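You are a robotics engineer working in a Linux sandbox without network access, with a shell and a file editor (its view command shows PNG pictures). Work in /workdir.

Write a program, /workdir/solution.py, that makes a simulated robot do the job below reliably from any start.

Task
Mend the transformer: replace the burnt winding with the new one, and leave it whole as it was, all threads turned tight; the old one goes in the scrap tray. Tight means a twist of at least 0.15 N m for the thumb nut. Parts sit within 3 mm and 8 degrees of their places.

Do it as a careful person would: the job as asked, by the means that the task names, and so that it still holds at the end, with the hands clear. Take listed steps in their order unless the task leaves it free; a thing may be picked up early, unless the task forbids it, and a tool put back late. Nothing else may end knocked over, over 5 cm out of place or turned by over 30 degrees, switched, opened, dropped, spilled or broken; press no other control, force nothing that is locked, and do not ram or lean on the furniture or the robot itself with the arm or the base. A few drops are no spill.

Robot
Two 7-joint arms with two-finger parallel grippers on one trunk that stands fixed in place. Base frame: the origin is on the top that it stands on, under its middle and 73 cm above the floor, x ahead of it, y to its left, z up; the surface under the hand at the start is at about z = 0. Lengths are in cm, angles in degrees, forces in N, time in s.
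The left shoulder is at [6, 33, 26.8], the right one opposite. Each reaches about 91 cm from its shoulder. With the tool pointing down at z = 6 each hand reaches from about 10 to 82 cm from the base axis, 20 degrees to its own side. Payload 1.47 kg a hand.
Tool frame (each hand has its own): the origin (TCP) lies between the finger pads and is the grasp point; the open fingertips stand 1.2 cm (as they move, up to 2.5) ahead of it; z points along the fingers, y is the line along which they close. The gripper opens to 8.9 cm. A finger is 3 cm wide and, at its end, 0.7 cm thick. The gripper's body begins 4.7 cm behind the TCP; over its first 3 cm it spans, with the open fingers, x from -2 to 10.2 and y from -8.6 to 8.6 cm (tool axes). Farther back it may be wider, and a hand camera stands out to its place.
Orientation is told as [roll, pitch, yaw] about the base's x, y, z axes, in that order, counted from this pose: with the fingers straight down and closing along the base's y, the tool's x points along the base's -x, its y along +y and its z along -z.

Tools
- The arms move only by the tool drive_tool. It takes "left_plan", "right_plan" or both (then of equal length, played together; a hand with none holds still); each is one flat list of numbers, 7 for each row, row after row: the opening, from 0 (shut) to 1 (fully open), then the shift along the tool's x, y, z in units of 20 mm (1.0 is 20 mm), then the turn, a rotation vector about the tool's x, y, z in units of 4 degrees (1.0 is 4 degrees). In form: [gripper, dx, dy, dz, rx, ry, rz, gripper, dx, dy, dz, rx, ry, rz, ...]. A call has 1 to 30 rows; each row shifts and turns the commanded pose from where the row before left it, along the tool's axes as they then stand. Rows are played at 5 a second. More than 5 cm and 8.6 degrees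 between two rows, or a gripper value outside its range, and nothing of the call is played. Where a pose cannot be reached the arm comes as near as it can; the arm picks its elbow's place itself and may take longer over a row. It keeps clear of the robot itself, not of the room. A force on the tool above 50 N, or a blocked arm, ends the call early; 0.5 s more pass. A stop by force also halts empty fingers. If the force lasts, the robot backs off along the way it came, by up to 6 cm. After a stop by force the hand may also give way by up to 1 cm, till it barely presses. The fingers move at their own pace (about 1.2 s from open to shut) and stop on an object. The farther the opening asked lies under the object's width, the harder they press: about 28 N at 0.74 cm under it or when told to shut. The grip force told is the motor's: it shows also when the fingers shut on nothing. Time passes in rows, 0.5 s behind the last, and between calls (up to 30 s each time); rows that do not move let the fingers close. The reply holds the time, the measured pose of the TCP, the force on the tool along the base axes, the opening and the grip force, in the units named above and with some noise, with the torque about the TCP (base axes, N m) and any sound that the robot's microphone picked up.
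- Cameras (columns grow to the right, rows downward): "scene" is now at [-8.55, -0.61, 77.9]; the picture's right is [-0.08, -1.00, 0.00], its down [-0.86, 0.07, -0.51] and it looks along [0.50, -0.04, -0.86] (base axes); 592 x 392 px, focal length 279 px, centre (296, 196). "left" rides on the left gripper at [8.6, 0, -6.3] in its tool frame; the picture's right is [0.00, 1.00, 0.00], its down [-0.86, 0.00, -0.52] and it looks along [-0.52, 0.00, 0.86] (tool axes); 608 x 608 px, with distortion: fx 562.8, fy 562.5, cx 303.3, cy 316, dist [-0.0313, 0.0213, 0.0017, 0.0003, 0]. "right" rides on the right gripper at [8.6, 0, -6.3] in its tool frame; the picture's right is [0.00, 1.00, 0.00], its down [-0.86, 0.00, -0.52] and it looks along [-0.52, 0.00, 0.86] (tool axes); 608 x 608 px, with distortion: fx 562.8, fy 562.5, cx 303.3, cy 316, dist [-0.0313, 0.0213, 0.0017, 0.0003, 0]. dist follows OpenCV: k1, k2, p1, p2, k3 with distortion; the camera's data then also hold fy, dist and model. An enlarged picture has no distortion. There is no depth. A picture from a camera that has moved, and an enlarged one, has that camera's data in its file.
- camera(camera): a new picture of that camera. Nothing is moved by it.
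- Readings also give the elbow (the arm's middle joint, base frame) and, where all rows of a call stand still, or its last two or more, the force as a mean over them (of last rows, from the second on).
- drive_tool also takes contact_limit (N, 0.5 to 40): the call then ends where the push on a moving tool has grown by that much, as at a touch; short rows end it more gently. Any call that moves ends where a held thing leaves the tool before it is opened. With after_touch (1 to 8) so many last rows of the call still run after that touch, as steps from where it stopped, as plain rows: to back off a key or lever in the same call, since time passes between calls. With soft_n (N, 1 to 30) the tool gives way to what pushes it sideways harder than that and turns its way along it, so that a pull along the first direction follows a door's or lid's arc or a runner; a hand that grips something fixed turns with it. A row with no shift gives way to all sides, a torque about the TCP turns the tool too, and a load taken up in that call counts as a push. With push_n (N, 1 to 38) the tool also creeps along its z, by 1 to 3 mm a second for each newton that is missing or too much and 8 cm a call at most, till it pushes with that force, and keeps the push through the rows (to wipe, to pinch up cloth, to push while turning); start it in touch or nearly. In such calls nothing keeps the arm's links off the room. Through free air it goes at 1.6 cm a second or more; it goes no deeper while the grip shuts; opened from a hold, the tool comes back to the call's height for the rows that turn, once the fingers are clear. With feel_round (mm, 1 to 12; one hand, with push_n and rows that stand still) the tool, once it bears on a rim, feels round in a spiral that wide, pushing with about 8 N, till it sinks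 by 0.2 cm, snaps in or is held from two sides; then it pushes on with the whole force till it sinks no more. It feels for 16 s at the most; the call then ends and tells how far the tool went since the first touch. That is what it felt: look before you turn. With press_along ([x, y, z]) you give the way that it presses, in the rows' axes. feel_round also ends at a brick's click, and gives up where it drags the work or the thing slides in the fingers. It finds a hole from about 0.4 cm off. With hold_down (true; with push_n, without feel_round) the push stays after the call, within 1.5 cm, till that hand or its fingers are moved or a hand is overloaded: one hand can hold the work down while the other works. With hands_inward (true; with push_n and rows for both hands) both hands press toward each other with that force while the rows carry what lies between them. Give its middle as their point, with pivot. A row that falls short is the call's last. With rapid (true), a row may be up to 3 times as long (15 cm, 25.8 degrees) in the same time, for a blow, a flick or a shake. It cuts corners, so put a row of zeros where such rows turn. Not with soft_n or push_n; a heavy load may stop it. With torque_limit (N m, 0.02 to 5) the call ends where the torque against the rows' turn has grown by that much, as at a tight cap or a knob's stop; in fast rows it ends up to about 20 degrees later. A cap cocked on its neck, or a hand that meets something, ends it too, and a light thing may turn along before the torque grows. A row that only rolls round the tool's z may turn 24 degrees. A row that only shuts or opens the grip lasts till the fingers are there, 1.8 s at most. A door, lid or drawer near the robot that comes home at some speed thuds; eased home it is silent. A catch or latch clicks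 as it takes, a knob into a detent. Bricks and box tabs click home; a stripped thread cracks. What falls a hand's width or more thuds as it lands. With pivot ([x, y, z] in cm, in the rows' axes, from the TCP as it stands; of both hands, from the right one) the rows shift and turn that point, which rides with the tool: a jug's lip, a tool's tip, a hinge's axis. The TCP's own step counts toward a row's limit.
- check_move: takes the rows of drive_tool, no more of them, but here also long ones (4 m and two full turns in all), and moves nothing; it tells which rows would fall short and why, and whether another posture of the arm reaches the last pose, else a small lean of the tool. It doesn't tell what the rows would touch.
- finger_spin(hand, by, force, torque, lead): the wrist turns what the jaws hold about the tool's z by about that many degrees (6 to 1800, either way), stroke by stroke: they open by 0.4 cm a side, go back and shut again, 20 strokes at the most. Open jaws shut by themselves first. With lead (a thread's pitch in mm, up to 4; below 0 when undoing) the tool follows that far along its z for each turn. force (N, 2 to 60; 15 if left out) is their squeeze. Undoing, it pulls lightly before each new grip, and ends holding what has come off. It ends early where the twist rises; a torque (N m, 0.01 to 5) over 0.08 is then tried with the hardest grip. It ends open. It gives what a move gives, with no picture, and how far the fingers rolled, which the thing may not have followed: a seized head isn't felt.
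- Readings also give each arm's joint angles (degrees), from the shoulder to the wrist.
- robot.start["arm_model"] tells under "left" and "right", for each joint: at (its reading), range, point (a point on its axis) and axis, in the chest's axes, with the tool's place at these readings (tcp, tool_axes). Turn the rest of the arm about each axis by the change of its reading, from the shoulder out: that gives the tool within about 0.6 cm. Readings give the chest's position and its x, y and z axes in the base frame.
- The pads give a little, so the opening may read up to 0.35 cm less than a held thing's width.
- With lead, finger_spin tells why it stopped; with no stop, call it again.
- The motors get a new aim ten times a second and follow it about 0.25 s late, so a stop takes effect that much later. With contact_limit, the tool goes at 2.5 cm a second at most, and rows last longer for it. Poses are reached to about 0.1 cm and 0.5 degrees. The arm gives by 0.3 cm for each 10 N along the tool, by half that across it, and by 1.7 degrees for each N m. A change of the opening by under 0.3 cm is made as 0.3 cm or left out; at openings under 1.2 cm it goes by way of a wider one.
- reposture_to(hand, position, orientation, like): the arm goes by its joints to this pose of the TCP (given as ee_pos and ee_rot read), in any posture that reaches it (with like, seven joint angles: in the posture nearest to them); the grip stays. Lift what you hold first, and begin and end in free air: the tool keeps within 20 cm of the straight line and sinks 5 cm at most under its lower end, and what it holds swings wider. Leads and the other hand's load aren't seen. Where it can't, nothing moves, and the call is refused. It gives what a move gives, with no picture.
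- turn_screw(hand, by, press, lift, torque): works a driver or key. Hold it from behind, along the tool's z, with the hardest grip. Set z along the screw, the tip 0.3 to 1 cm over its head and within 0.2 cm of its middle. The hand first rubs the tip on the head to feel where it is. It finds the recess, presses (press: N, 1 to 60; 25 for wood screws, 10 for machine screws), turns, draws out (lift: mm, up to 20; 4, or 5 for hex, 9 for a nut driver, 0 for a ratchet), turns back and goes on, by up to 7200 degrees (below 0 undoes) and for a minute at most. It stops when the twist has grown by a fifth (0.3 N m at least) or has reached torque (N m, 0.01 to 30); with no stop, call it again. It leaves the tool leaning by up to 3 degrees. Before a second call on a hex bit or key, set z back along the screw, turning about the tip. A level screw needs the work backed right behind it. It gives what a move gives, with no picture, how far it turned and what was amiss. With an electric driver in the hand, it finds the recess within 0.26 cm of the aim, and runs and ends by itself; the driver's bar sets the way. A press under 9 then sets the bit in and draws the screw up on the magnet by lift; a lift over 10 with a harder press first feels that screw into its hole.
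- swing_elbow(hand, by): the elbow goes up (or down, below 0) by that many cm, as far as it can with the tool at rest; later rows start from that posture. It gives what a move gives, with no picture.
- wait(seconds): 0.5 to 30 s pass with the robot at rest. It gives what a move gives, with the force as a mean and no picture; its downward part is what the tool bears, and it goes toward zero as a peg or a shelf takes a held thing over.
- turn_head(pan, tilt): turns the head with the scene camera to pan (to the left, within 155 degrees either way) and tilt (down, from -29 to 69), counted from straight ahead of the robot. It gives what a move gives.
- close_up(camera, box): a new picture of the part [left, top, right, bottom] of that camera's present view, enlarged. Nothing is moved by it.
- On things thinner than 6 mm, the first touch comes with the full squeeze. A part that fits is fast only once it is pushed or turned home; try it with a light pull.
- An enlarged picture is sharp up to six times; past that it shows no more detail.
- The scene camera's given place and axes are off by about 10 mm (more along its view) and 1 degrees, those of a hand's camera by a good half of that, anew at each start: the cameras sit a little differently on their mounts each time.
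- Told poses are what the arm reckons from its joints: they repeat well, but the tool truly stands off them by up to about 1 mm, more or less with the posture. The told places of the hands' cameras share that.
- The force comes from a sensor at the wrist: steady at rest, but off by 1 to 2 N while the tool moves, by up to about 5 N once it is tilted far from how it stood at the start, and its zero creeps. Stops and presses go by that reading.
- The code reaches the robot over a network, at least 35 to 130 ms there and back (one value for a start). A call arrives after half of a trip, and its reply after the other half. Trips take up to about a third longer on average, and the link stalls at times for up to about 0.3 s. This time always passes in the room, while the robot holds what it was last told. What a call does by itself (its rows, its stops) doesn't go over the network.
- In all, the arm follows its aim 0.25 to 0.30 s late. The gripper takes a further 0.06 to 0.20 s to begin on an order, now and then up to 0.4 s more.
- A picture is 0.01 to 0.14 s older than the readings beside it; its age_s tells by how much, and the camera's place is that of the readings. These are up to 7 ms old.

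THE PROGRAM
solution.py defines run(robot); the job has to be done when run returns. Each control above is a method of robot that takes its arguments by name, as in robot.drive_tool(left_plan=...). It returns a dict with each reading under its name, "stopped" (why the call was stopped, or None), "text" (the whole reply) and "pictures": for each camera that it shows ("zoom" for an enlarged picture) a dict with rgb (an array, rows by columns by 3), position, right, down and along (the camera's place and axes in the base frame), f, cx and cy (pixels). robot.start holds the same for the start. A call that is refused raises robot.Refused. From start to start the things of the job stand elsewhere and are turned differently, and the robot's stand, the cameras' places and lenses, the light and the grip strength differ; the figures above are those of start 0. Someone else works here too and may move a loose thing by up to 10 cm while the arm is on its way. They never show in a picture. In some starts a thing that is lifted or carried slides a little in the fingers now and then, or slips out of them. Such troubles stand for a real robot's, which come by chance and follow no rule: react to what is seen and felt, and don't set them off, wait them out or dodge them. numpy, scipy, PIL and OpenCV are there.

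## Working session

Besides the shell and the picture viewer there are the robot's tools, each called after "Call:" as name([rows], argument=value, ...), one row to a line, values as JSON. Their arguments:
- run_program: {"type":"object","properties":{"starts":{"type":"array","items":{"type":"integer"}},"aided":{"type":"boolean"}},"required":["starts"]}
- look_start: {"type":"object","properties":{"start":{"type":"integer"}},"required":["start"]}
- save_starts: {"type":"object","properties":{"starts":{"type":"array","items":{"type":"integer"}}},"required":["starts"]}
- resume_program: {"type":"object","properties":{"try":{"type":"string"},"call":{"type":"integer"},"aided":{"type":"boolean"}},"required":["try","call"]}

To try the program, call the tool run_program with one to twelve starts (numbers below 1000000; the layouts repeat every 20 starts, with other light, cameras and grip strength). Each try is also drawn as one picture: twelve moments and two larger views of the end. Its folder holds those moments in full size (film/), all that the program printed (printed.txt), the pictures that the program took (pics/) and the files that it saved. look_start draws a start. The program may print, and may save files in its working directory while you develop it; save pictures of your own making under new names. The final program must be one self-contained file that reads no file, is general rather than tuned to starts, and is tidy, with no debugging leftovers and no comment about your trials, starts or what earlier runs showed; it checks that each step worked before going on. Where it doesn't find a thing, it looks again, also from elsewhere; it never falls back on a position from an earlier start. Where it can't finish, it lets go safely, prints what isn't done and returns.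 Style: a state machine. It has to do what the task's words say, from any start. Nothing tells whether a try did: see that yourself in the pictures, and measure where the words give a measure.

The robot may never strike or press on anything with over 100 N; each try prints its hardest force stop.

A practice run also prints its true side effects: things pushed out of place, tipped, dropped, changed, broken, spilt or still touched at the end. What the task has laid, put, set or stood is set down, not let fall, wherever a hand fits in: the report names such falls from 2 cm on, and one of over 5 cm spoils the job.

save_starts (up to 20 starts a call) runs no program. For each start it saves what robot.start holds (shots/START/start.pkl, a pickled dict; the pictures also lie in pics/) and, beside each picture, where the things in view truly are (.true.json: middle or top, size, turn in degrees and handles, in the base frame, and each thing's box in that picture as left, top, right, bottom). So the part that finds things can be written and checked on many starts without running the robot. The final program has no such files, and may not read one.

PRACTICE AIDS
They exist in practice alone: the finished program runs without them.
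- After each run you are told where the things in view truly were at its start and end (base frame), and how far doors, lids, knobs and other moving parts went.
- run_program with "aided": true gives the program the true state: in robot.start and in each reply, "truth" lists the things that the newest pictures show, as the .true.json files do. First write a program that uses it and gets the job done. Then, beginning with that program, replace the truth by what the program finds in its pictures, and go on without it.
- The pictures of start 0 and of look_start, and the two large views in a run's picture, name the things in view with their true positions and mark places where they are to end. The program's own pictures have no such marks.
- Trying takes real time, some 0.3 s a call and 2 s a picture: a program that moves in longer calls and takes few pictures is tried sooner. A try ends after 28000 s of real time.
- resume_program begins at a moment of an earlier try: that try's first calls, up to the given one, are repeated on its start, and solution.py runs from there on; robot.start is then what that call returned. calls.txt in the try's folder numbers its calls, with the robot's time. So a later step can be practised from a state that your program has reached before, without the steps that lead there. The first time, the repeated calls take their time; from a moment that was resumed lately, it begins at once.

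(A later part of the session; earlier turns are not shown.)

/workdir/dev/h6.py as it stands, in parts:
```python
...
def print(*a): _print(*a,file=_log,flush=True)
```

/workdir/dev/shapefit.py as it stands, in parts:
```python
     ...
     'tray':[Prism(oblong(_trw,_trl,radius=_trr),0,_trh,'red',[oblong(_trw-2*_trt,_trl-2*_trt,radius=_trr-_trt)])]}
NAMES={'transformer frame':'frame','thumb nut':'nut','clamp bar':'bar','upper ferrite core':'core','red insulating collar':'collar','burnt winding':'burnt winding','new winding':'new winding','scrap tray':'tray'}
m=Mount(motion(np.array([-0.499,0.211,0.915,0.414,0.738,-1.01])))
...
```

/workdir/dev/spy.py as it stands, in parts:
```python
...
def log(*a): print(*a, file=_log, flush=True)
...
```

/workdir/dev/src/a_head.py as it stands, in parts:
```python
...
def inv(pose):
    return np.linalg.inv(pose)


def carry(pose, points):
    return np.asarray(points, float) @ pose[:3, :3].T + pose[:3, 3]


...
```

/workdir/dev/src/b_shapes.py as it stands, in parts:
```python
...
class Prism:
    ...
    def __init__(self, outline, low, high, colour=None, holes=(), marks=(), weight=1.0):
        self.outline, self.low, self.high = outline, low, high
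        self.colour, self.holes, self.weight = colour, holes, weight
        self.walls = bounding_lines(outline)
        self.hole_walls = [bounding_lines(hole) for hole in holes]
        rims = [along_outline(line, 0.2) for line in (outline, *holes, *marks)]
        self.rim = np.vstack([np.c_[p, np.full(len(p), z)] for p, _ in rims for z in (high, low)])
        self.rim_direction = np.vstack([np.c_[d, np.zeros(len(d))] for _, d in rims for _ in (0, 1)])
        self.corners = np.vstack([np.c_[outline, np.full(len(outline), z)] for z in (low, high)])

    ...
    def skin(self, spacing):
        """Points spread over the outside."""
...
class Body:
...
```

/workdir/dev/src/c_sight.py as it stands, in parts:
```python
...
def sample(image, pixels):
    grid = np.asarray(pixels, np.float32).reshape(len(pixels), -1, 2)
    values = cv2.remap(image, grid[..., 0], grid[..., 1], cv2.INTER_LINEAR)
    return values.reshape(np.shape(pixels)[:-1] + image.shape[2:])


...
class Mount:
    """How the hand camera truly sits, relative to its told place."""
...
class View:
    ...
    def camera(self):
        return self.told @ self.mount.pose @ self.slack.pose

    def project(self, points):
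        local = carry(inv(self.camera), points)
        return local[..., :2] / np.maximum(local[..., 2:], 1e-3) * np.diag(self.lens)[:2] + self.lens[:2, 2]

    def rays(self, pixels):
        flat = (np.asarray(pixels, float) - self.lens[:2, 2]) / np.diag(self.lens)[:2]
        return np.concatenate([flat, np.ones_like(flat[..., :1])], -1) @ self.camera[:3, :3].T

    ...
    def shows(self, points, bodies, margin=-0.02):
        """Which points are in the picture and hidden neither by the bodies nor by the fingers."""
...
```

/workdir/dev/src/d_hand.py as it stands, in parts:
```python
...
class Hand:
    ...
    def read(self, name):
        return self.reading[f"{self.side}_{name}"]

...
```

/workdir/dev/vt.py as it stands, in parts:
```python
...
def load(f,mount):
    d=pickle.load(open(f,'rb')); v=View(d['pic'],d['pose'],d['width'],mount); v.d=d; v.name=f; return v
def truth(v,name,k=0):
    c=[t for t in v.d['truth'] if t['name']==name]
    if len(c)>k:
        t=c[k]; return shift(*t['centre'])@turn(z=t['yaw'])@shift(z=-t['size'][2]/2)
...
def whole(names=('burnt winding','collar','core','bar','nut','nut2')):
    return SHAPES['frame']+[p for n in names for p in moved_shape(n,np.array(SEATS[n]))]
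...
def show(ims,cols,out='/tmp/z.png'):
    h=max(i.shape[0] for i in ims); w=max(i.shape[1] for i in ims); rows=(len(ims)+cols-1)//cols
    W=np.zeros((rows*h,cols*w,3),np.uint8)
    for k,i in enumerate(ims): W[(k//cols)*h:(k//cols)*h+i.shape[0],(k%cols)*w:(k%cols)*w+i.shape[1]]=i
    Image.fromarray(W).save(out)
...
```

```bash
cd /workdir && cat dev/spy.py dev/e10.py dev/vt.py /tmp/t4.py
```

```text
# ---- dev only: logs every call and stores pictures with the truth
import pickle, time
_log = open('log.txt', 'w')
def log(*a): print(*a, file=_log, flush=True)
class Spy:
    def __init__(s, robot):
        s.robot, s.start, s.Refused = robot, robot.start, robot.Refused
        s.n = 0; s.k = 0; s.tag = ''; s.truth = robot.start.get('truth'); s.last = robot.start
    def __getattr__(s, name):
        f = getattr(s.robot, name)
        def call(**kw):
            s.n += 1
            try: r = f(**kw)
            except s.Refused as e:
                log(s.n, name, 'REFUSED', e); raise
            h = 'left' if 'left_plan' in kw or 'left' in (kw.get('hand'), kw.get('camera')) else 'right'
            keys = ('clock', 'left_', 'right_', 'chest', 'head pan', 'right joints', 'left joints', 'taken')
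            ex = ' | '.join(l for l in r['text'].split('\n') if not l.startswith(keys))
            opts = {k: (len(v) // 7 if k.endswith('plan') else v) for k, v in kw.items()}
            if h + '_ee_pos' in r:
                s.last = r
                st = f"t={r['clock']} p={r[h+'_ee_pos']} r={r[h+'_ee_rot']} F={r[h+'_wrist_force']} M={r[h+'_moment']} w={r[h+'_grip_width']} g={r[h+'_grip_force']} J={[round(j) for j in r[h+'_joint angles']]}".replace(', ', ',')
            else: st = ''
            if name in ('camera', 'close_up'):
                s.k += 1; s.truth = r.get('truth')
                pic = list(r['pictures'].values())[0]
                q = s.last
                pose = shift(*q[h+'_ee_pos']) @ turn(*q[h+'_ee_rot']) @ turn(y=180)
                pickle.dump(dict(pic=pic, pose=pose, width=q[h+'_grip_width'], truth=s.truth, tag=s.tag, call=s.n), open(f'v{s.k:03d}_{s.tag}.pkl', 'wb'))
                log(s.n, name, f'v{s.k:03d}_{s.tag}')
            else: log(s.n, name.replace('drive_tool', 'D'), str(opts).replace("'", '').replace('_plan', ''), st, ex[:400])
            return r
        return call
def run(robot):
    robot=Spy(robot); t0=time.time()
    h=Hand(robot,'right'); l=Hand(robot,'left')
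    for a in (l,h):
        if a.aim[2,3]<37: a.rise(37-a.aim[2,3])
    l.reposture(tool_pose([20,78,38],-110),75)
    def pic(tag): robot.tag=tag; return robot.camera(camera='right')
    views=[((26,-16,36),-90,12),((24,14,36),-90,12),((32,12,36),180,8),((34,-16,36),180,8),((22,-3,36),-10,5)]
    h.reposture(tool_pose(*views[0]))
    for v in views:
        g=tool_pose(*v); h.play(h.route(h.aim,g)+[g]); pic('survey')
    T=lambda n:[np.array(t['centre']) for t in robot.truth if t['name']==n][0]
    c=T('transformer frame')*[1,1,0]
    for yaw,z,back in ((-10,25,1),(-90,23,1),(180,23,1),(120,23,1)):
        g=tool_pose(c+[0,0,z],yaw)@shift(x=-back); h.play(h.route(h.aim,g)+[g]); pic('cal')
    log('real',time.time()-t0)
# dev: vision test helpers
import sys,glob,pickle,os,time
exec(''.join(open(f).read() for f in sorted(glob.glob('/workdir/dev/src/[abc]*.py'))))
from PIL import Image,ImageDraw
def load(f,mount):
    d=pickle.load(open(f,'rb')); v=View(d['pic'],d['pose'],d['width'],mount); v.d=d; v.name=f; return v
def truth(v,name,k=0):
    c=[t for t in v.d['truth'] if t['name']==name]
    if len(c)>k:
        t=c[k]; return shift(*t['centre'])@turn(z=t['yaw'])@shift(z=-t['size'][2]/2)
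SEATS={'burnt winding':(2.2,0,3.4),'collar':(2.2,0,5.9),'core':(0,0,5.0),'bar':(0,0,8.6),'nut':(6,0,9.6),'nut2':(-6,0,9.6),'new winding':(2.2,0,3.4)}
def moved_shape(name,at):
    return [Prism(p.outline+at[:2],p.low+at[2],p.high+at[2],p.colour,[h+at[:2] for h in p.holes],p.weight) for p in SHAPES[name.rstrip('2')]]
def whole(names=('burnt winding','collar','core','bar','nut','nut2')):
    return SHAPES['frame']+[p for n in names for p in moved_shape(n,np.array(SEATS[n]))]
def draw(v,traces,scale=2,box=None,col=True):
    im=cv2.resize((np.clip(v.rgb,0,1)**0.8*255).astype(np.uint8),None,fx=scale,fy=scale,interpolation=cv2.INTER_CUBIC)
    for t in traces:
        if not len(t): continue
        px,_=t.pixels(); off,m=t.search(1.5)
        for p,mm in zip(px,m/t.weights):
            cv2.circle(im,tuple(np.round(((p+0.5)*scale-0.5)*16).astype(int).tolist()),20,(0,255,0) if mm>0.4 else (255,0,255),-1,cv2.LINE_AA,4)
    if box is not None: im=im[int(box[1]*scale):int(box[3]*scale),int(box[0]*scale):int(box[2]*scale)]
    return im
def show(ims,cols,out='/tmp/z.png'):
    h=max(i.shape[0] for i in ims); w=max(i.shape[1] for i in ims); rows=(len(ims)+cols-1)//cols
    W=np.zeros((rows*h,cols*w,3),np.uint8)
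    for k,i in enumerate(ims): W[(k//cols)*h:(k//cols)*h+i.shape[0],(k%cols)*w:(k%cols)*w+i.shape[1]]=i
    Image.fromarray(W).save(out)
np.set_printoptions(precision=3,suppress=True,linewidth=160)
exec(open('/workdir/dev/vt.py').read())
from scipy.optimize import least_squares
def calibrate(body,views,mount):
    marks=np.array([[x,y,z] for x in(-7,7) for y,z in((-4,2),(4,2),(0,10))],float); seen=[]
    for v in views:
        t=Trace(body,v,[]); sh,sc=t.best_shift(60,3)
        v.slack.pose=turn(x=math.degrees(sh[1]/v.lens[0,0]),y=-math.degrees(sh[0]/v.lens[0,0]))
        for sp in ((8,6,5,4),(3,2,1.5,1.2)): adjust([Trace(body,v,[])],[(v.slack,[1,1,1,2,2,2])],sp)
        s=Trace(body,v,[]).support()
        if s>0.55: seen.append((v,v.project(carry(body.pose,marks))))
        print('  ',sh,round(sc,2),round(s,2),end='')
        v.slack.pose=np.eye(4)
    P=body.pose
    def res(x):
        mount.pose=motion(x[:6]); body.pose=P@shift(x[6],x[7])@turn(z=x[8])
        return np.concatenate([(v.project(carry(body.pose,marks))-px).ravel() for v,px in seen]+[x[:6]])
    r=least_squares(res,np.zeros(9),loss='soft_l1'); res(r.x)
    views=[v for v,_ in seen]
    for sp in ((3,2),(1.5,1.2,1,1)):
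        tr=[Trace(body,v,[]) for v in views]
        adjust(tr,[(mount,[.5]*6),(body,[1,1,0,0,0,2])]+[(v.slack,[.05]*3+[.04]*3) for v in views],sp)
    return [round(t.support(),2) for t in tr]
out={}
for d in sorted(glob.glob('/workdir/runs/022*'))+['/workdir/runs/019_start0','/workdir/runs/019_start2','/workdir/runs/019_start13']:
    m=Mount(); V=[load(f,m) for f in sorted(glob.glob(d+'/v*cal*'))]
    P=truth(V[0],'transformer frame'); b=Body(whole(),P@shift(.5,-.5)@turn(z=2)); t0=time.time()
    s=calibrate(b,V,m); print('\n',d[-7:],s,step_of(m.pose),step_of(inv(P)@b.pose)[[0,1,5]],round(time.time()-t0,1)); out[d]=m.pose
pickle.dump(out,open('/workdir/dev/mounts.pkl','wb'))
```

```bash
cd /workdir && python3 - <<'E'
s=open('dev/src/b_shapes.py').read()
s=s.replace("self.colour, self.holes, self.weight = colour, holes, weight","self.colour, self.holes, self.marks, self.weight = colour, holes, marks, weight")
open('dev/src/b_shapes.py','w').write(s)
s=open('dev/vt.py').read()
s=s.replace("[h+at[:2] for h in p.holes],p.weight)","[h+at[:2] for h in p.holes],[h+at[:2] for h in p.marks],p.weight)")
open('dev/vt.py','w').write(s)
E
cp /tmp/t4.py dev/t4.py; time python3 dev/t4.py
```

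```text
   [18 12] 0.82 0.85   [15 -3] 0.73 0.89   [-9 -6] 0.8 0.83   [-12  12] 0.79 0.86
 start23 [0.84, 0.89, 0.83, 0.85] [-0.021 -0.428 -0.048 -0.583 -0.413 -0.181] [-0.    -0.063  0.321] 1.2
   [18 21] 0.76 0.83   [18 -3] 0.68 0.88   [-9 -6] 0.85 0.8   [-15  15] 0.82 0.84
 start24 [0.82, 0.87, 0.8, 0.84] [-0.479 -0.419 -0.2   -0.201  0.656  0.401] [0.002 0.099 0.42 ] 1.1
   [12  6] 0.76 0.85   [ 9 -6] 0.65 0.9   [-15  -9] 0.74 0.83   [-15   6] 0.82 0.85
 start25 [0.85, 0.9, 0.83, 0.85] [-0.12   0.036  0.429  0.348  0.361  0.285] [-0.004 -0.081 -0.507] 1.2
   [9 6] 0.78 0.86   [ 9 -9] 0.69 0.9   [-12 -15] 0.79 0.85   [-15   0] 0.84 0.88
 start27 [0.86, 0.9, 0.85, 0.88] [-0.045  0.004  0.091 -0.312  0.147  0.183] [ 0.095 -0.039 -0.296] 1.2
   [18 33] 0.68 0.82   [18  9] 0.74 0.88   [-6 18] 0.73 0.82   [-3 27] 0.68 0.81
 start28 [0.81, 0.88, 0.82, 0.85] [-0.232 -0.516 -1.137  0.49  -0.333 -0.187] [ 0.028 -0.11   0.899] 1.2
   [24 15] 0.74 0.86   [24  3] 0.61 0.85   [-3 -9] 0.7 0.85   [-9  9] 0.77 0.87
 start29 [0.85, 0.88, 0.85, 0.87] [-0.169 -0.359  0.91   0.28  -0.503 -0.611] [-0.045  0.106  0.394] 1.2
   [15  9] 0.74 0.85   [ 15 -12] 0.69 0.91   [-9 -9] 0.77 0.83   [-12  12] 0.75 0.86
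 start31 [0.85, 0.91, 0.83, 0.86] [-0.323  0.052 -0.625 -0.223  0.308  0.077] [ 0.002 -0.052 -0.379] 1.3
   [24 24] 0.66 0.61   [18  0] 0.69 0.69   [-6  3] 0.72 0.83   [-15  27] 0.68 0.56
 start34 [0.83, 0.88, 0.82, 0.85] [-0.143 -0.454 -1.09  -0.12  -0.096 -0.047] [ 0.022  0.073 -0.026] 1.2
   [9 6] 0.82 0.83   [15 -9] 0.71 0.88   [ -9 -21] 0.75 0.8   [-18  -6] 0.82 0.84
 start36 [0.83, 0.87, 0.8, 0.84] [-0.143  0.299  0.718  0.491  0.303  0.312] [0.113 0.084 0.327] 1.2
   [12  0] 0.76 0.84   [ 9 -9] 0.67 0.89   [-12 -18] 0.73 0.81   [-12  -3] 0.79 0.83
 start37 [0.84, 0.89, 0.81, 0.83] [ 0.036  0.107  0.81   0.098 -0.169  0.043] [ 0.02  -0.073 -0.345] 1.2
   [6 0] 0.79 0.83   [  6 -15] 0.72 0.91   [-21 -24] 0.75 0.82   [-24  -9] 0.81 0.87
 start38 [0.83, 0.9, 0.82, 0.86] [ 0.37   0.458  0.276  0.195 -0.119 -0.171] [0.07  0.027 0.099] 1.2
   [ 9 -3] 0.76 0.86   [  9 -18] 0.64 0.92   [-18 -24] 0.72 0.84   [-24  -6] 0.81 0.86
 start39 [0.85, 0.92, 0.84, 0.86] [ 0.116  0.092  0.315 -0.718  0.118  0.065] [-0.044  0.045 -0.417] 1.2
   [21  3] 0.74 0.84   [ -3 -18] 0.75 0.81   [-6  0] 0.8 0.84   [ 21 -12] 0.72 0.87
 _start0 [0.84, 0.81, 0.84, 0.87] [-0.383  0.047  0.258 -0.121  0.007  0.259] [ 0.047 -0.033 -0.449] 1.2
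   [39  6] 0.68 0.84   [12 -9] 0.72 0.81   [9 6] 0.67 0.86   [36  0] 0.62 0.9
 _start2 [0.84, 0.81, 0.86, 0.89] [-0.898 -0.194  0.691  0.065 -0.165 -0.212] [ 0.116 -0.094  0.157] 1.2
   [21 21] 0.65 0.84   [-12  -3] 0.69 0.83   [-12   9] 0.68 0.79   [ 21 -12] 0.67 0.89
 start13 [0.84, 0.83, 0.86, 0.89] [-0.42   0.023 -1.28   0.024  0.229  0.832] [-0.064  0.06  -0.384] 1.2
real	0m19.172s
user	0m23.369s
sys	0m0.244s
```

```bash
cd /workdir && cat > dev/t5.py <<'E'
exec(open('/workdir/dev/vt.py').read())
M=pickle.load(open('/workdir/dev/mounts.pkl','rb'))
S={}
tables=[]
for d,mp in M.items():
    m=Mount(mp); V=[load(f,m) for f in sorted(glob.glob(d+'/v*'))]
    if d.endswith('23'): print(V[0].d['truth'][:3])
    names={}
    for v in V:
        for n,sh in (('transformer frame',whole()),('new winding',SHAPES['new winding']),('scrap tray',SHAPES['tray'])):
            P=truth(v,n)
            if P is not None: names[n]=Body(sh,P)
    bodies=list(names.values())
    tb=[]
    for v in V:
        tab=np.median(v.rgb[100:500].reshape(-1,3),0); tb.append(tab)
        for b in bodies:
            for p in b.shape:
                pts=p.skin(0.4); pts=carry(b.pose,pts)
                s=v.shows(pts,bodies)
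                if s.sum()<3: continue
                c=sample(v.rgb,v.project(pts[s]))
                S.setdefault(p.colour,[]).append(np.c_[c,np.tile(tab,(len(c),1))])
        g=np.mgrid[5:40:1.0,-30:30:1.0].reshape(2,-1).T; g=np.c_[g,np.zeros(len(g))]; s=v.shows(g,bodies,0.5)
        c=sample(v.rgb,v.project(g[s])); S.setdefault('table',[]).append(np.c_[c,np.tile(tab,(len(c),1))])
    print(d[-7:],list(names),np.median(tb,0),np.std(tb,0))
S={k:np.vstack(v) for k,v in S.items()}
pickle.dump(S,open('/tmp/S.pkl','wb'))
ims=[]
cols={'teal':(0,200,200),'brown':(150,90,30),'dark':(90,90,90),'silver':(255,255,255),'brass':(255,220,0),'red':(255,0,0),'cream':(255,160,255),'table':(40,80,255)}
for rel in (0,1):
  for ax in (0,1):
    im=np.zeros((500,500,3),np.uint8)
    for k,c in S.items():
        c=c[np.random.permutation(len(c))[:1500]]
        L=np.log(c[:,:3]+0.03)-(np.log(c[:,3:]+0.03) if rel else 0)
        u=L[:,0]-L[:,2]; w=L[:,1]-(L[:,0]+L[:,2])/2; l=L.mean(1)
        x=(u+1.2-0.6*rel)*130; y=250-(w*220 if ax==0 else (l+(0 if rel else 1))*130)
        for a,b in zip(x,y): cv2.circle(im,(int(a),int(b)),1,cols[k],-1)
    for t in np.arange(-1,3,0.5): cv2.putText(im,str(t),(int((t+1.2-0.6*rel)*130),495),0,0.4,(255,255,255))
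    ims.append(im)
show(ims,2)
for k,c in S.items():
    L=np.log(c[:,:3]+0.03)-np.log(c[:,3:]+0.03); u=L[:,0]-L[:,2]; w=L[:,1]-(L[:,0]+L[:,2])/2; l=L.mean(1)
    print(k,len(c),*[np.percentile(q,[10,25,50,75,90]).round(2) for q in (u,w,l)])
E
python3 dev/t5.py
```

```text
[{'name': 'copper coil', 'centre': [30.8, 10.2, 5.1], 'size': [2.8, 2.8, 3.4], 'yaw': -90.0, 'tilt': 0, 'foot_top_z': [3.4, 6.8]}, {'name': 'new winding', 'centre': [38.4, -9.3, 1.7], 'size': [5.2, 5.2, 3.4], 'yaw': -91.0, 'tilt': 0, 'foot_top_z': [0.0, 3.4]}, {'name': 'red insulating collar', 'centre': [30.8, 5.8, 6.3], 'size': [4.8, 4.8, 0.8], 'yaw': -90.0, 'tilt': 0, 'foot_top_z': [5.9, 6.7]}]
start23 ['transformer frame', 'new winding', 'scrap tray'] [0.507 0.577 0.686] [0.034 0.046 0.057]
start24 ['transformer frame', 'new winding', 'scrap tray'] [0.475 0.526 0.634] [0.062 0.067 0.079]
start25 ['transformer frame', 'new winding', 'scrap tray'] [0.379 0.439 0.558] [0.032 0.037 0.05 ]
start27 ['transformer frame', 'new winding', 'scrap tray'] [0.346 0.411 0.472] [0.016 0.021 0.025]
start28 ['transformer frame', 'new winding', 'scrap tray'] [0.36  0.427 0.494] [0.027 0.031 0.037]
start29 ['transformer frame', 'new winding', 'scrap tray'] [0.428 0.497 0.584] [0.042 0.048 0.052]
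start31 ['transformer frame', 'new winding', 'scrap tray'] [0.478 0.56  0.642] [0.04  0.045 0.053]
start34 ['new winding', 'scrap tray', 'transformer frame'] [0.444 0.518 0.605] [0.045 0.051 0.053]
start36 ['transformer frame', 'new winding', 'scrap tray'] [0.437 0.531 0.645] [0.04  0.042 0.051]
start37 ['transformer frame', 'new winding', 'scrap tray'] [0.356 0.446 0.529] [0.031 0.035 0.043]
start38 ['new winding', 'scrap tray', 'transformer frame'] [0.369 0.46  0.565] [0.031 0.052 0.064]
start39 ['transformer frame', 'new winding', 'scrap tray'] [0.418 0.463 0.516] [0.029 0.03  0.033]
_start0 ['transformer frame', 'new winding', 'scrap tray'] [0.398 0.435 0.515] [0.029 0.038 0.04 ]
_start2 ['new winding', 'scrap tray', 'transformer frame'] [0.43  0.502 0.591] [0.035 0.045 0.055]
start13 ['transformer frame', 'new winding', 'scrap tray'] [0.4   0.45  0.535] [0.026 0.026 0.034]
cream 19777 [0.12 0.28 0.38 0.54 0.8 ] [0.   0.02 0.04 0.07 0.15] [-0.32 -0.06  0.25  0.45  0.56]
brown 63563 [0.27 0.64 0.84 0.96 1.21] [-0.1  -0.09 -0.07 -0.02  0.03] [-0.99 -0.67 -0.43 -0.27 -0.13]
red 89503 [0.28 0.77 1.04 1.16 1.26] [-0.42 -0.37 -0.33 -0.25 -0.08] [-0.89 -0.6  -0.3  -0.1   0.06]
table 115611 [-0.1  -0.08 -0.05 -0.03  0.  ] [-0.01  0.    0.01  0.02  0.03] [-0.17 -0.04  0.06  0.13  0.2 ]
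teal 77260 [-0.04  0.01  0.06  0.11  0.21] [0.   0.02 0.04 0.05 0.06] [-0.53 -0.34 -0.17 -0.04  0.09]
dark 21105 [0.35 0.48 0.66 0.84 0.99] [-0.18 -0.08 -0.05 -0.01  0.02] [-1.43 -1.13 -0.88 -0.63 -0.39]
silver 56919 [0.23 0.31 0.45 0.81 1.02] [-0.1  -0.08 -0.04  0.    0.02] [-1.01 -0.72 -0.35  0.19  0.49]
brass 17310 [0.31 0.6  1.05 1.45 1.57] [0.01 0.07 0.22 0.35 0.38] [-0.66 -0.46 -0.23  0.03  0.26]
```

View /tmp/z.png

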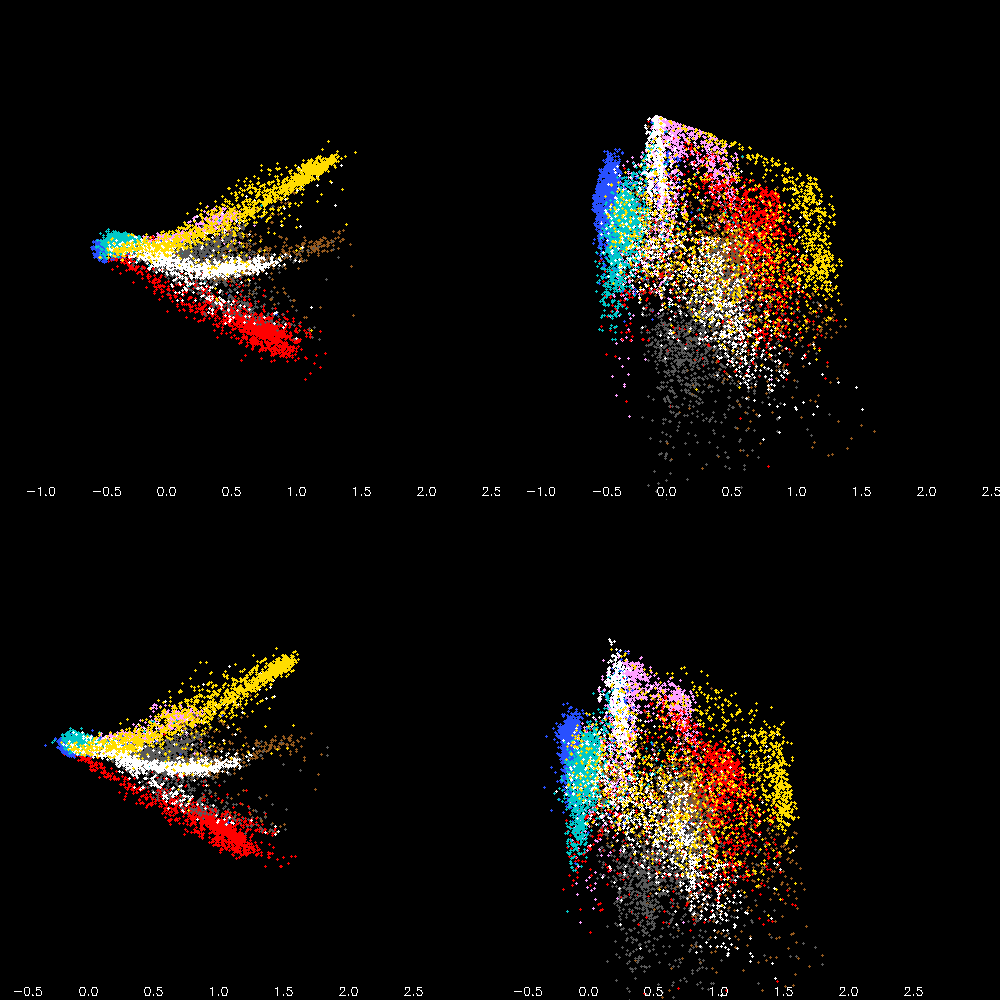

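```bash
cd /workdir && cat > dev/t5.py <<'E'
exec(open('/workdir/dev/vt.py').read())
M=pickle.load(open('/workdir/dev/mounts.pkl','rb'))
def feats(rgb):
    L=np.log(rgb+0.03); return np.stack([L[...,0]-L[...,2],L[...,1]-(L[...,0]+L[...,2])/2,L.mean(-1)],-1)
def table_of(V):
    f=np.vstack([feats(v.rgb[::6,::6]).reshape(-1,3) for v in V]); c=np.median(f,0)
    for r in (0.2,0.1,0.05,0.03): c=np.median(f[np.linalg.norm(f[:,:2]-c[:2],axis=1)<r],0)
    return c
def render(v,b,others):
    px=v.project(carry(b.pose,np.vstack([p.corners for p in b.shape]))); lo,hi=np.maximum(px.min(0),0),np.minimum(px.max(0),607)
    if (hi<=lo).any(): return
    g=np.mgrid[lo[0]:hi[0]:40j,lo[1]:hi[1]:40j].reshape(2,-1).T
    back=inv(b.pose); eye=carry(back,v.camera[:3,3]); rays=v.rays(g)@back[:3,:3].T
    a=np.array([p.hit(eye,rays,-0.1) for p in b.shape]); o=np.array([p.hit(eye,rays,0.1) for p in b.shape])
    k=a.argmin(0); ok=np.isfinite(a.min(0))&(o.argmin(0)==k)
    pts=carry(b.pose,eye+rays[ok]*a.min(0)[ok,None]); s=v.shows(pts,others,0.1)
    return g[ok][s],k[ok][s]
S={}
for d,mp in M.items():
    m=Mount(mp); V=[load(f,m) for f in sorted(glob.glob(d+'/v*'))]
    names={}
    for v in V:
        for n,sh in (('transformer frame',whole()),('new winding',SHAPES['new winding']),('scrap tray',SHAPES['tray'])):
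            P=truth(v,n)
            if P is not None: names[n]=Body(sh,P)
    bodies=list(names.values()); tab=table_of(V[:5]); print(d[-7:],tab)
    for v in V:
        F=feats(v.rgb)-tab
        for n,b in names.items():
            r=render(v,b,[o for o in bodies if o is not b])
            if r is None or not len(r[0]): continue
            c=sample(F.astype(np.float32),r[0])
            for k,p in enumerate(b.shape): S.setdefault((p.colour,n[:5],round(p.high,1)),[]).append(c[r[1]==k])
        g=np.mgrid[12:35:1.0,-20:20:1.0].reshape(2,-1).T; g=np.c_[g,np.zeros(len(g))]; s=v.shows(g,bodies,1.0)
        S.setdefault(('table','',0),[]).append(sample(F.astype(np.float32),v.project(g[s])))
for k in sorted(S):
    c=np.vstack(S[k])
    if len(c)>50: print(k,len(c),*[np.percentile(c[:,q],[5,25,50,75,95]).round(2) for q in range(3)])
E
python3 dev/t5.py
```

```text
start23 [-0.368  0.004 -0.451]
start24 [-0.358 -0.016 -0.542]
start25 [-0.436 -0.028 -0.678]
start27 [-0.333  0.017 -0.836]
start28 [-0.338  0.024 -0.763]
start29 [-0.359  0.003 -0.625]
start31 [-0.326  0.009 -0.538]
start34 [-0.385  0.009 -0.59 ]
start36 [-0.403  0.002 -0.571]
start37 [-0.408  0.027 -0.78 ]
start38 [-0.449  0.007 -0.662]
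start39 [-0.251  0.009 -0.689]
_start0 [-0.34  -0.007 -0.762]
_start2 [-0.33   0.003 -0.597]
start13 [-0.341 -0.007 -0.72 ]
('brass', 'trans', np.float64(11.0)) 11038 [0.78 1.29 1.56 1.62 1.68] [0.11 0.28 0.36 0.38 0.4 ] [-0.85 -0.49 -0.24  0.07  0.45]
('brown', 'new w', 3.4) 13595 [0.78 0.96 1.07 1.18 1.3 ] [-0.17 -0.11 -0.07  0.02  0.13] [-2.19 -1.61 -0.86 -0.44  0.07]
('brown', 'trans', 2.0) 31118 [0.76 0.88 0.94 1.   1.11] [-0.11 -0.1  -0.09 -0.08 -0.03] [-1.08 -0.65 -0.46 -0.31 -0.15]
('brown', 'trans', 6.5) 1422 [1.12 1.47 1.6  1.69 1.81] [-0.11 -0.01  0.02  0.04  0.06] [-1.66 -1.07 -0.86 -0.66 -0.07]
('brown', 'trans', 6.8) 341 [0.8  1.01 1.21 1.42 1.67] [-0.34 -0.16 -0.1  -0.08 -0.02] [-1.68 -1.32 -1.08 -0.9  -0.54]
('cream', 'new w', 2.5) 69615 [0.36 0.45 0.61 0.84 0.93] [0.01 0.03 0.06 0.13 0.16] [-0.27  0.14  0.34  0.47  0.6 ]
('dark', 'trans', 3.4) 300 [0.35 0.38 0.45 0.54 0.74] [-0.08 -0.04 -0.02 -0.01  0.01] [-2.01 -1.63 -1.44 -1.24 -0.95]
('dark', 'trans', np.float64(5.9)) 1630 [0.48 0.58 0.7  0.86 1.03] [-0.19 -0.05 -0.02  0.01  0.06] [-1.61 -1.19 -0.97 -0.76 -0.52]
('dark', 'trans', np.float64(8.6)) 303 [0.3  0.38 0.47 0.61 1.  ] [-0.25 -0.11 -0.07 -0.04 -0.02] [-1.34 -1.12 -1.02 -0.95 -0.72]
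('red', 'scrap', 0.4) 52365 [0.79 1.04 1.15 1.23 1.34] [-0.43 -0.39 -0.36 -0.32 -0.23] [-0.61 -0.27 -0.14 -0.01  0.25]
('red', 'scrap', 2.5) 28434 [0.29 1.02 1.25 1.47 1.66] [-0.54 -0.48 -0.43 -0.36 -0.07] [-1.24 -1.   -0.81 -0.55 -0.13]
('red', 'trans', np.float64(6.7)) 5139 [0.93 1.11 1.25 1.4  1.53] [-0.38 -0.36 -0.33 -0.3  -0.24] [-0.88 -0.63 -0.44 -0.27 -0.06]
('silver', 'trans', 8.6) 1378 [0.36 0.69 0.87 1.04 1.25] [-0.1  -0.09 -0.08 -0.07 -0.04] [-1.27 -0.99 -0.81 -0.59 -0.36]
('silver', 'trans', np.float64(9.6)) 20152 [0.33 0.36 0.38 0.39 0.48] [-0.06 -0.01 -0.01 -0.    0.01] [-0.34  0.13  0.35  0.55  0.74]
('silver', 'trans', 10.6) 66 [0.38 0.41 0.45 0.6  1.18] [-0.02 -0.01  0.    0.02  0.2 ] [-1.06 -0.21  0.21  0.47  0.62]
('table', '', 0) 48453 [-0.03 -0.01  0.    0.02  0.06] [-0.01 -0.   -0.    0.    0.01] [-0.22 -0.02  0.06  0.12  0.22]
('teal', 'trans', 1.6) 45528 [0.07 0.12 0.14 0.18 0.35] [0.   0.02 0.03 0.04 0.05] [-0.47 -0.25 -0.12 -0.    0.36]
```

```bash
cd /workdir && cat dev/h6.py | sed -n 1,140p; cat dev/e7.py | head -90; python3 - <<'E'
import json,glob
for s in range(20):
    for f in glob.glob(f'/workdir/shots/{s}/**/*.true.json',recursive=True):
        d=json.load(open(f)); d=d if isinstance(d,list) else d.get('things',d)
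        r=[t['yaw'] for t in d if t['name']=='new winding']
        if r: print(s,r[0],end='; '); break
E
```

```text
import time,pickle
OPEN=8.9
class Hand:
    def __init__(s,robot,side):
        s.robot,s.side,s.reading=robot,side,robot.start
        s.aim=s.pose; s.opening=s.width
        s.shoulder=np.array([6,33 if side=='left' else -33,26.8]); s.n=0
    def read(s,n): return s.reading[f'{s.side}_{n}']
    @property
    def pose(s): return shift(*s.read('ee_pos'))@turn(*s.read('ee_rot'))@turn(y=180)
    @property
    def width(s): return s.read('grip_width')
    def log(s,what):
        r=s.reading;h=s.side
        keys=('clock','left_','right_','chest','head pan','right joints','left joints','taken')
        ex=' | '.join(l for l in r['text'].split('\n') if not l.startswith(keys))
        print(what,f"t={r['clock']} p={r[h+'_ee_pos']} r={r[h+'_ee_rot']} F={r[h+'_wrist_force']} M={r[h+'_moment']} w={r[h+'_grip_width']} g={r[h+'_grip_force']} J7={r[h+'_joint angles'][6]}".replace(', ',','),ex)
    def rows(s,poses,start):
        out=[]
        for p in poses:
            d=step_of(inv(start)@p); start=p
            out+=[min(1,s.opening/OPEN),*(d[:3]/2),*(d[3:]/4)]
        return [float(v) for v in out]
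    def play(s,poses,free=True,**kw):
        for i in range(0,len(poses),30):
            ch=poses[i:i+30]; start=s.aim
            s.reading=s.robot.drive_tool(**{s.side+'_plan':s.rows(ch,start)},**kw)
            s.aim=ch[-1]
            s.log(f"D{np.round(s.aim[:3,3],2)}{kw or ''}")
            if 'the measured one' in s.reading['text']: s.aim=s.pose; return False
            if s.reading['stopped']:
                path=[start]+ch
                fine=[a@motion(step_of(inv(a)@b)*t) for a,b in zip(path,path[1:]) for t in np.linspace(0,1,11)]
                m=s.pose
                s.aim=min(fine,key=lambda q:np.linalg.norm(step_of(inv(q)@m)*[1,1,1,.1,.1,.1]))
                return False
            if 'out of reach' in s.reading['text']: raise Setback('reach')
            if 'push_n' in kw: 
                s.aim=s.aim.copy(); s.aim[:3,3]=s.pose[:3,3]
            elif free: s.aim=s.aim@motion(0.5*step_of(inv(s.aim)@s.pose))
        return True
    def line(s,goal,step=4.0,rest=0,**kw):
        d=step_of(inv(s.aim)@goal)
        n=max(1,math.ceil(np.linalg.norm(d[:3])/step),math.ceil(np.linalg.norm(d[3:])/8))
        return s.play([s.aim@motion(d*(k+1)/n) for k in range(n)]+[goal]*rest,**kw)
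    def polar(s,pose):
        d=pose[:3,3]-s.shoulder; az=math.degrees(math.atan2(d[1],d[0])); yaw,tilt=tool_angles(pose)
        return np.array([math.hypot(d[0],d[1]),az,pose[2,3],wrap(az-yaw+180),tilt])
    def unpolar(s,q):
        r,az,z,wr,tilt=q
        return tool_pose([s.shoulder[0]+r*math.cos(math.radians(az)),s.shoulder[1]+r*math.sin(math.radians(az)),z],az-wr+180,tilt)
    def arc(s,goal):
        a,b=s.polar(s.aim),s.polar(goal); d=b-a
        n=max(1,math.ceil(np.linalg.norm([d[0],d[2],math.radians(d[1])*max(a[0],b[0])])/4),math.ceil(math.hypot(d[1]-d[3],d[4])/8))
        return s.play([s.unpolar(a+d*(k+1)/n) for k in range(n-1)]+[goal]*2)
    def grip(s,w): s.opening=w; s.play([s.aim],free=False)
    def roll(s,deg,per=24,**kw):
        n=math.ceil(abs(deg)/per)
        return s.play([s.aim@turn(z=deg*(k+1)/n) for k in range(n)],**kw)
    def up(s,dz,**kw): return s.line(shift(z=dz)@s.aim,**kw)
    def pic(s,tag):
        r=s.robot.camera(camera=s.side); s.n+=1
        pickle.dump(dict(pic=r['pictures'][s.side],pose=s.pose,width=s.width,truth=r['truth'],tag=tag),open(f'v{s.n:03d}_{tag}.pkl','wb'))
        s.truth=r['truth']; return r
def T(h,name,near=None):
    c=[t for t in h.truth if t['name']==name]
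    if near is not None: c.sort(key=lambda t:np.linalg.norm(np.array(t['centre'][:2])-near[:2]))
    if c: print('   T',name,c[0]['centre'],c[0]['yaw'],c[0]['tilt']); return c[0]
def at(p,z,yaw): return tool_pose([p[0],p[1],z],yaw)
def unscrew(h,p):
    az=math.degrees(math.atan2(p[1]+33,p[0]-6))
    h.opening=3.8
    h.arc(at(p,15.5,az+180-140)); h.pic('nut_hover')
    h.line(at(p,12.3,az+180-140),rest=1)
    for k in range(12):
        h.grip(0)
        h.roll(-280,free=False)
        h.up(0.4,free=False,rest=2)
        if h.read('wrist_force')[2]>-2.5: break
        h.opening=3.8; h.up(-0.4+0.078,free=False,rest=2)
        h.roll(280)
    h.up(2.5,step=0.7); h.pic('nut_held')
def put(h,p,z,yaw,w,name,top=17):
    h.arc(at(p,h.aim[2,3],yaw)); h.line(at(p,z+0.8,yaw)); h.pic('put_'+name)
    h.line(at(p,z-0.5,yaw),step=0.2,contact_limit=3)
    h.grip(w); h.line(at(p,z+5,yaw)); h.pic('parked_'+name); h.line(at(p,top,yaw))
def pick(h,p,z,yaw,w,name,lift,sq=0):
    h.opening=w; h.arc(at(p,17,yaw)); h.line(at(p,max(z+5,13.5 if z>6 else 0),yaw),rest=1); h.pic('hover_'+name)
    h.line(at(p,z,yaw),rest=1); h.pic('around_'+name); h.grip(sq)
    h.up(2,step=0.5); h.line(at(p,lift,yaw)); h.pic('held_'+name)
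c=np.array([30.8,3.0,0])
spots=dict(n1=c+[-13,-9,0],n2=c+[-12,-3,0],bar=c+[-12,10,0],core=c+[10.5,0,0],collar=c+[-18,-15,0])
_log=open('log.txt','w')
_print=print
def print(*a): _print(*a,file=_log,flush=True)
def trial(h,p,z,yaw,ztop,name,offs,feel=None):
    for o in offs:
        q=p+np.array([o[0],o[1],0])
        h.line(at(q,ztop+0.5,yaw),rest=1)
        h.line(at(q,z-0.4,yaw),step=0.2,contact_limit=5)
        print('### ',name,o,'err',np.round(h.pose[:2,3]-p[:2],2),'above seat %.2f'%(h.pose[2,3]-z))
        if h.pose[2,3]-z>0.25 and feel and o is offs[-2]:
            h.play([h.aim]*2,push_n=8,feel_round=4)
            print('### feel',np.round(h.pose[:2,3]-p[:2],2),'above seat %.2f'%(h.pose[2,3]-z))
        if o is not offs[-1]: h.line(at(h.aim[:2,3],ztop+0.5,yaw),step=0.5,free=False)
def run(robot):
    h=Hand(robot,'right'); h.opening=0; h.n=100
    w=c+[0,-2.2,0]
    offs=[(0.15,0),(0,0.25),(-0.35,0),(0.0,0.0)]
    z=3.4+0.9+fingertip(5.2)
    h.arc(at(w,16,-115)); h.line(at(w,z+4,-115)); h.pic('ins_new')
    trial(h,w,z,-115,z+1.7,'winding',offs,1); h.grip(6.4); h.line(at(w,14,-115)); h.pic('done_new'); T(h,'new winding')
    pick(h,spots['collar'],0.15+fingertip(4.8),-115,6.0,'collar2',15)
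    z=6.05+fingertip(4.8)
    h.arc(at(w,15,-115)); h.line(at(w,z+2.5,-115)); h.pic('ins_collar')
    trial(h,w,z,-115,z+0.9,'collar',offs,1); h.grip(6.0); h.line(at(w,14,-115)); h.pic('done_collar'); T(h,'red insulating collar')
    pick(h,np.array([41.4,3]),2.3+fingertip(1.8),-90,3.4,'core2',17)
    z=7.3+fingertip(1.8)
    h.arc(at(c,17,-90)); h.line(at(c,z+3.5,-90)); h.pic('ins_core')
    trial(h,c,z,-90,z+1.8,'core',offs,1); h.grip(3.4); h.line(at(c,15,-90)); h.pic('done_core'); T(h,'upper ferrite core')
    pick(h,spots['bar'],0.1+fingertip(2),-90,3.4,'bar2',16)
    z=8.7+fingertip(2)
    h.arc(at(c,16,-90)); h.line(at(c,z+3.5,-90)); h.pic('ins_bar')
    trial(h,c,z,-90,z+2.0,'bar',offs,1); h.grip(3.4); h.line(at(c,16,-90)); h.pic('done_bar'); T(h,'clamp bar')
    pick(h,np.array([18.9,0.1]),2.7,-90,4,'nut2',16)
    p=c+[0,6,0]; z=12.3+0.6; yaw=59+180+140
    h.arc(at(p,16,yaw)); h.line(at(p,z+2,yaw)); h.pic('ins_nut')
    trial(h,p,z,yaw,z+0.4,'nut',offs,1); h.pic('on_nut'); T(h,'thumb nut',p)
0 -136.0; 1 74.0; 2 156.0; 3 -91.0; 4 9.0; 5 -75.0; 6 9.0; 7 103.0; 8 -132.0; 9 72.0; 10 85.0; 11 -21.0; 12 135.0; 13 -39.0; 14 142.0; 15 111.0; 16 86.0; 17 -177.0; 18 67.0; 19 -50.0; 
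```

```bash
cd /workdir && ls runs | tr '\n' ' '; grep -l -i "finger_spin" runs/*/calls.txt; for f in $(grep -l -i "finger_spin" runs/*/calls.txt | head -3); do d=$(dirname $f); echo == $d; grep -i -n "spin" $f | cut -c1-200; grep -i -h -E "rolled|spin" $d/printed.txt $d/log.txt 2>/dev/null | cut -c1-700 | head -8; done
```

```text
002_start7 003_start1 004_start1 005_start1 006_start1 007_start1 008_start1 009_start1 010_start1 011_start1 012_start1 013_start1 014_start1 015_start1 016_start1 017_start1 018_start1 019_start0 019_start13 019_start14 019_start2 020_start14 021_start14 022_start23 022_start24 022_start25 022_start27 022_start28 022_start29 022_start31 022_start34 022_start36 022_start37 022_start38 022_start39 runs/004_start1/calls.txt
runs/005_start1/calls.txt
runs/006_start1/calls.txt
runs/007_start1/calls.txt
runs/013_start1/calls.txt
runs/014_start1/calls.txt
runs/016_start1/calls.txt
runs/017_start1/calls.txt
runs/018_start1/calls.txt
== runs/004_start1
10:10 56.6 s finger_spin
12:12 93.3 s finger_spin
14:14 130.3 s finger_spin
finger_spin {'hand': 'right', 'by': -360, 'lead': -1.0, 'force': 30} t=56.6 p=[30.8,-3.02,12.34] r=[-0.4,-0.3,-135.4] F=[0.3,0.0,0.4] M=[-0.01,0.04,0.0] w=3.84 g=0.1  fingers rolled: -360.0 | strokes: 4
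finger_spin {'hand': 'right', 'by': -360, 'lead': -1.0, 'force': 30} t=93.3 p=[30.78,-3.06,12.37] r=[-0.5,-0.5,-135.3] F=[0.1,0.0,0.7] M=[0.0,0.02,-0.01] w=3.8 g=0.1  fingers rolled: -360.0 | strokes: 4
finger_spin {'hand': 'right', 'by': -360, 'lead': -1.0, 'force': 30} t=130.3 p=[30.78,-3.02,12.47] r=[-0.8,-0.4,-135.6] F=[0.4,0.2,0.5] M=[-0.03,0.06,0.0] w=3.8 g=0.0  fingers rolled: -360.0 | strokes: 4
== runs/005_start1
10:10 56.6 s finger_spin
12:12 93.3 s finger_spin
14:14 130.3 s finger_spin
15:15 167.2 s finger_spin
17:17 204.4 s finger_spin
19:19 241.1 s finger_spin
21:21 250.0 s finger_spin
finger_spin {'hand': 'right', 'by': -360, 'lead': -1.0, 'force': 30} t=167.2 p=[30.82,-3.01,12.55] r=[-1.0,-0.4,-135.6] F=[0.2,-0.1,0.3] M=[0.01,0.02,0.0] w=3.8 g=0.1  fingers rolled: -360.0 | strokes: 4
finger_spin {'hand': 'right', 'by': -360, 'lead': -1.0, 'force': 30} t=204.4 p=[30.82,-3.02,12.62] r=[-1.2,-0.2,-135.9] F=[0.3,0.2,0.6] M=[-0.02,0.04,0.0] w=3.8 g=0.2  fingers rolled: -360.0 | strokes: 4
finger_spin {'hand': 'right', 'by': -360, 'lead': -1.0, 'force': 30} t=241.1 p=[30.82,-3.04,12.66] r=[-1.7,0.0,-135.7] F=[0.3,0.0,0.2] M=[-0.01,0.04,0.0] w=3.8 g=0.0  fingers rolled: -360.0 | strokes: 4
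finger_spin {'hand': 'right', 'by': -360, 'lead': -1.0, 'force': 30} t=250.0 p=[30.79,-3.04,13.2] r=[1.5,0.5,24.4] F=[0.4,0.2,-0.4] M=[-0.03,0.06,0.0] w=2.52 g=27.5 it has come off its thread and is still held fingers rolled: -160.0 | strokes: 2 | stopped: it has come off its thread and is still held
== runs/006_start1
10:10 56.6 s finger_spin
12:12 93.3 s finger_spin
14:14 130.3 s finger_spin
15:15 167.2 s finger_spin
17:17 204.4 s finger_spin
19:19 241.1 s finger_spin
21:21 250.0 s finger_spin
```

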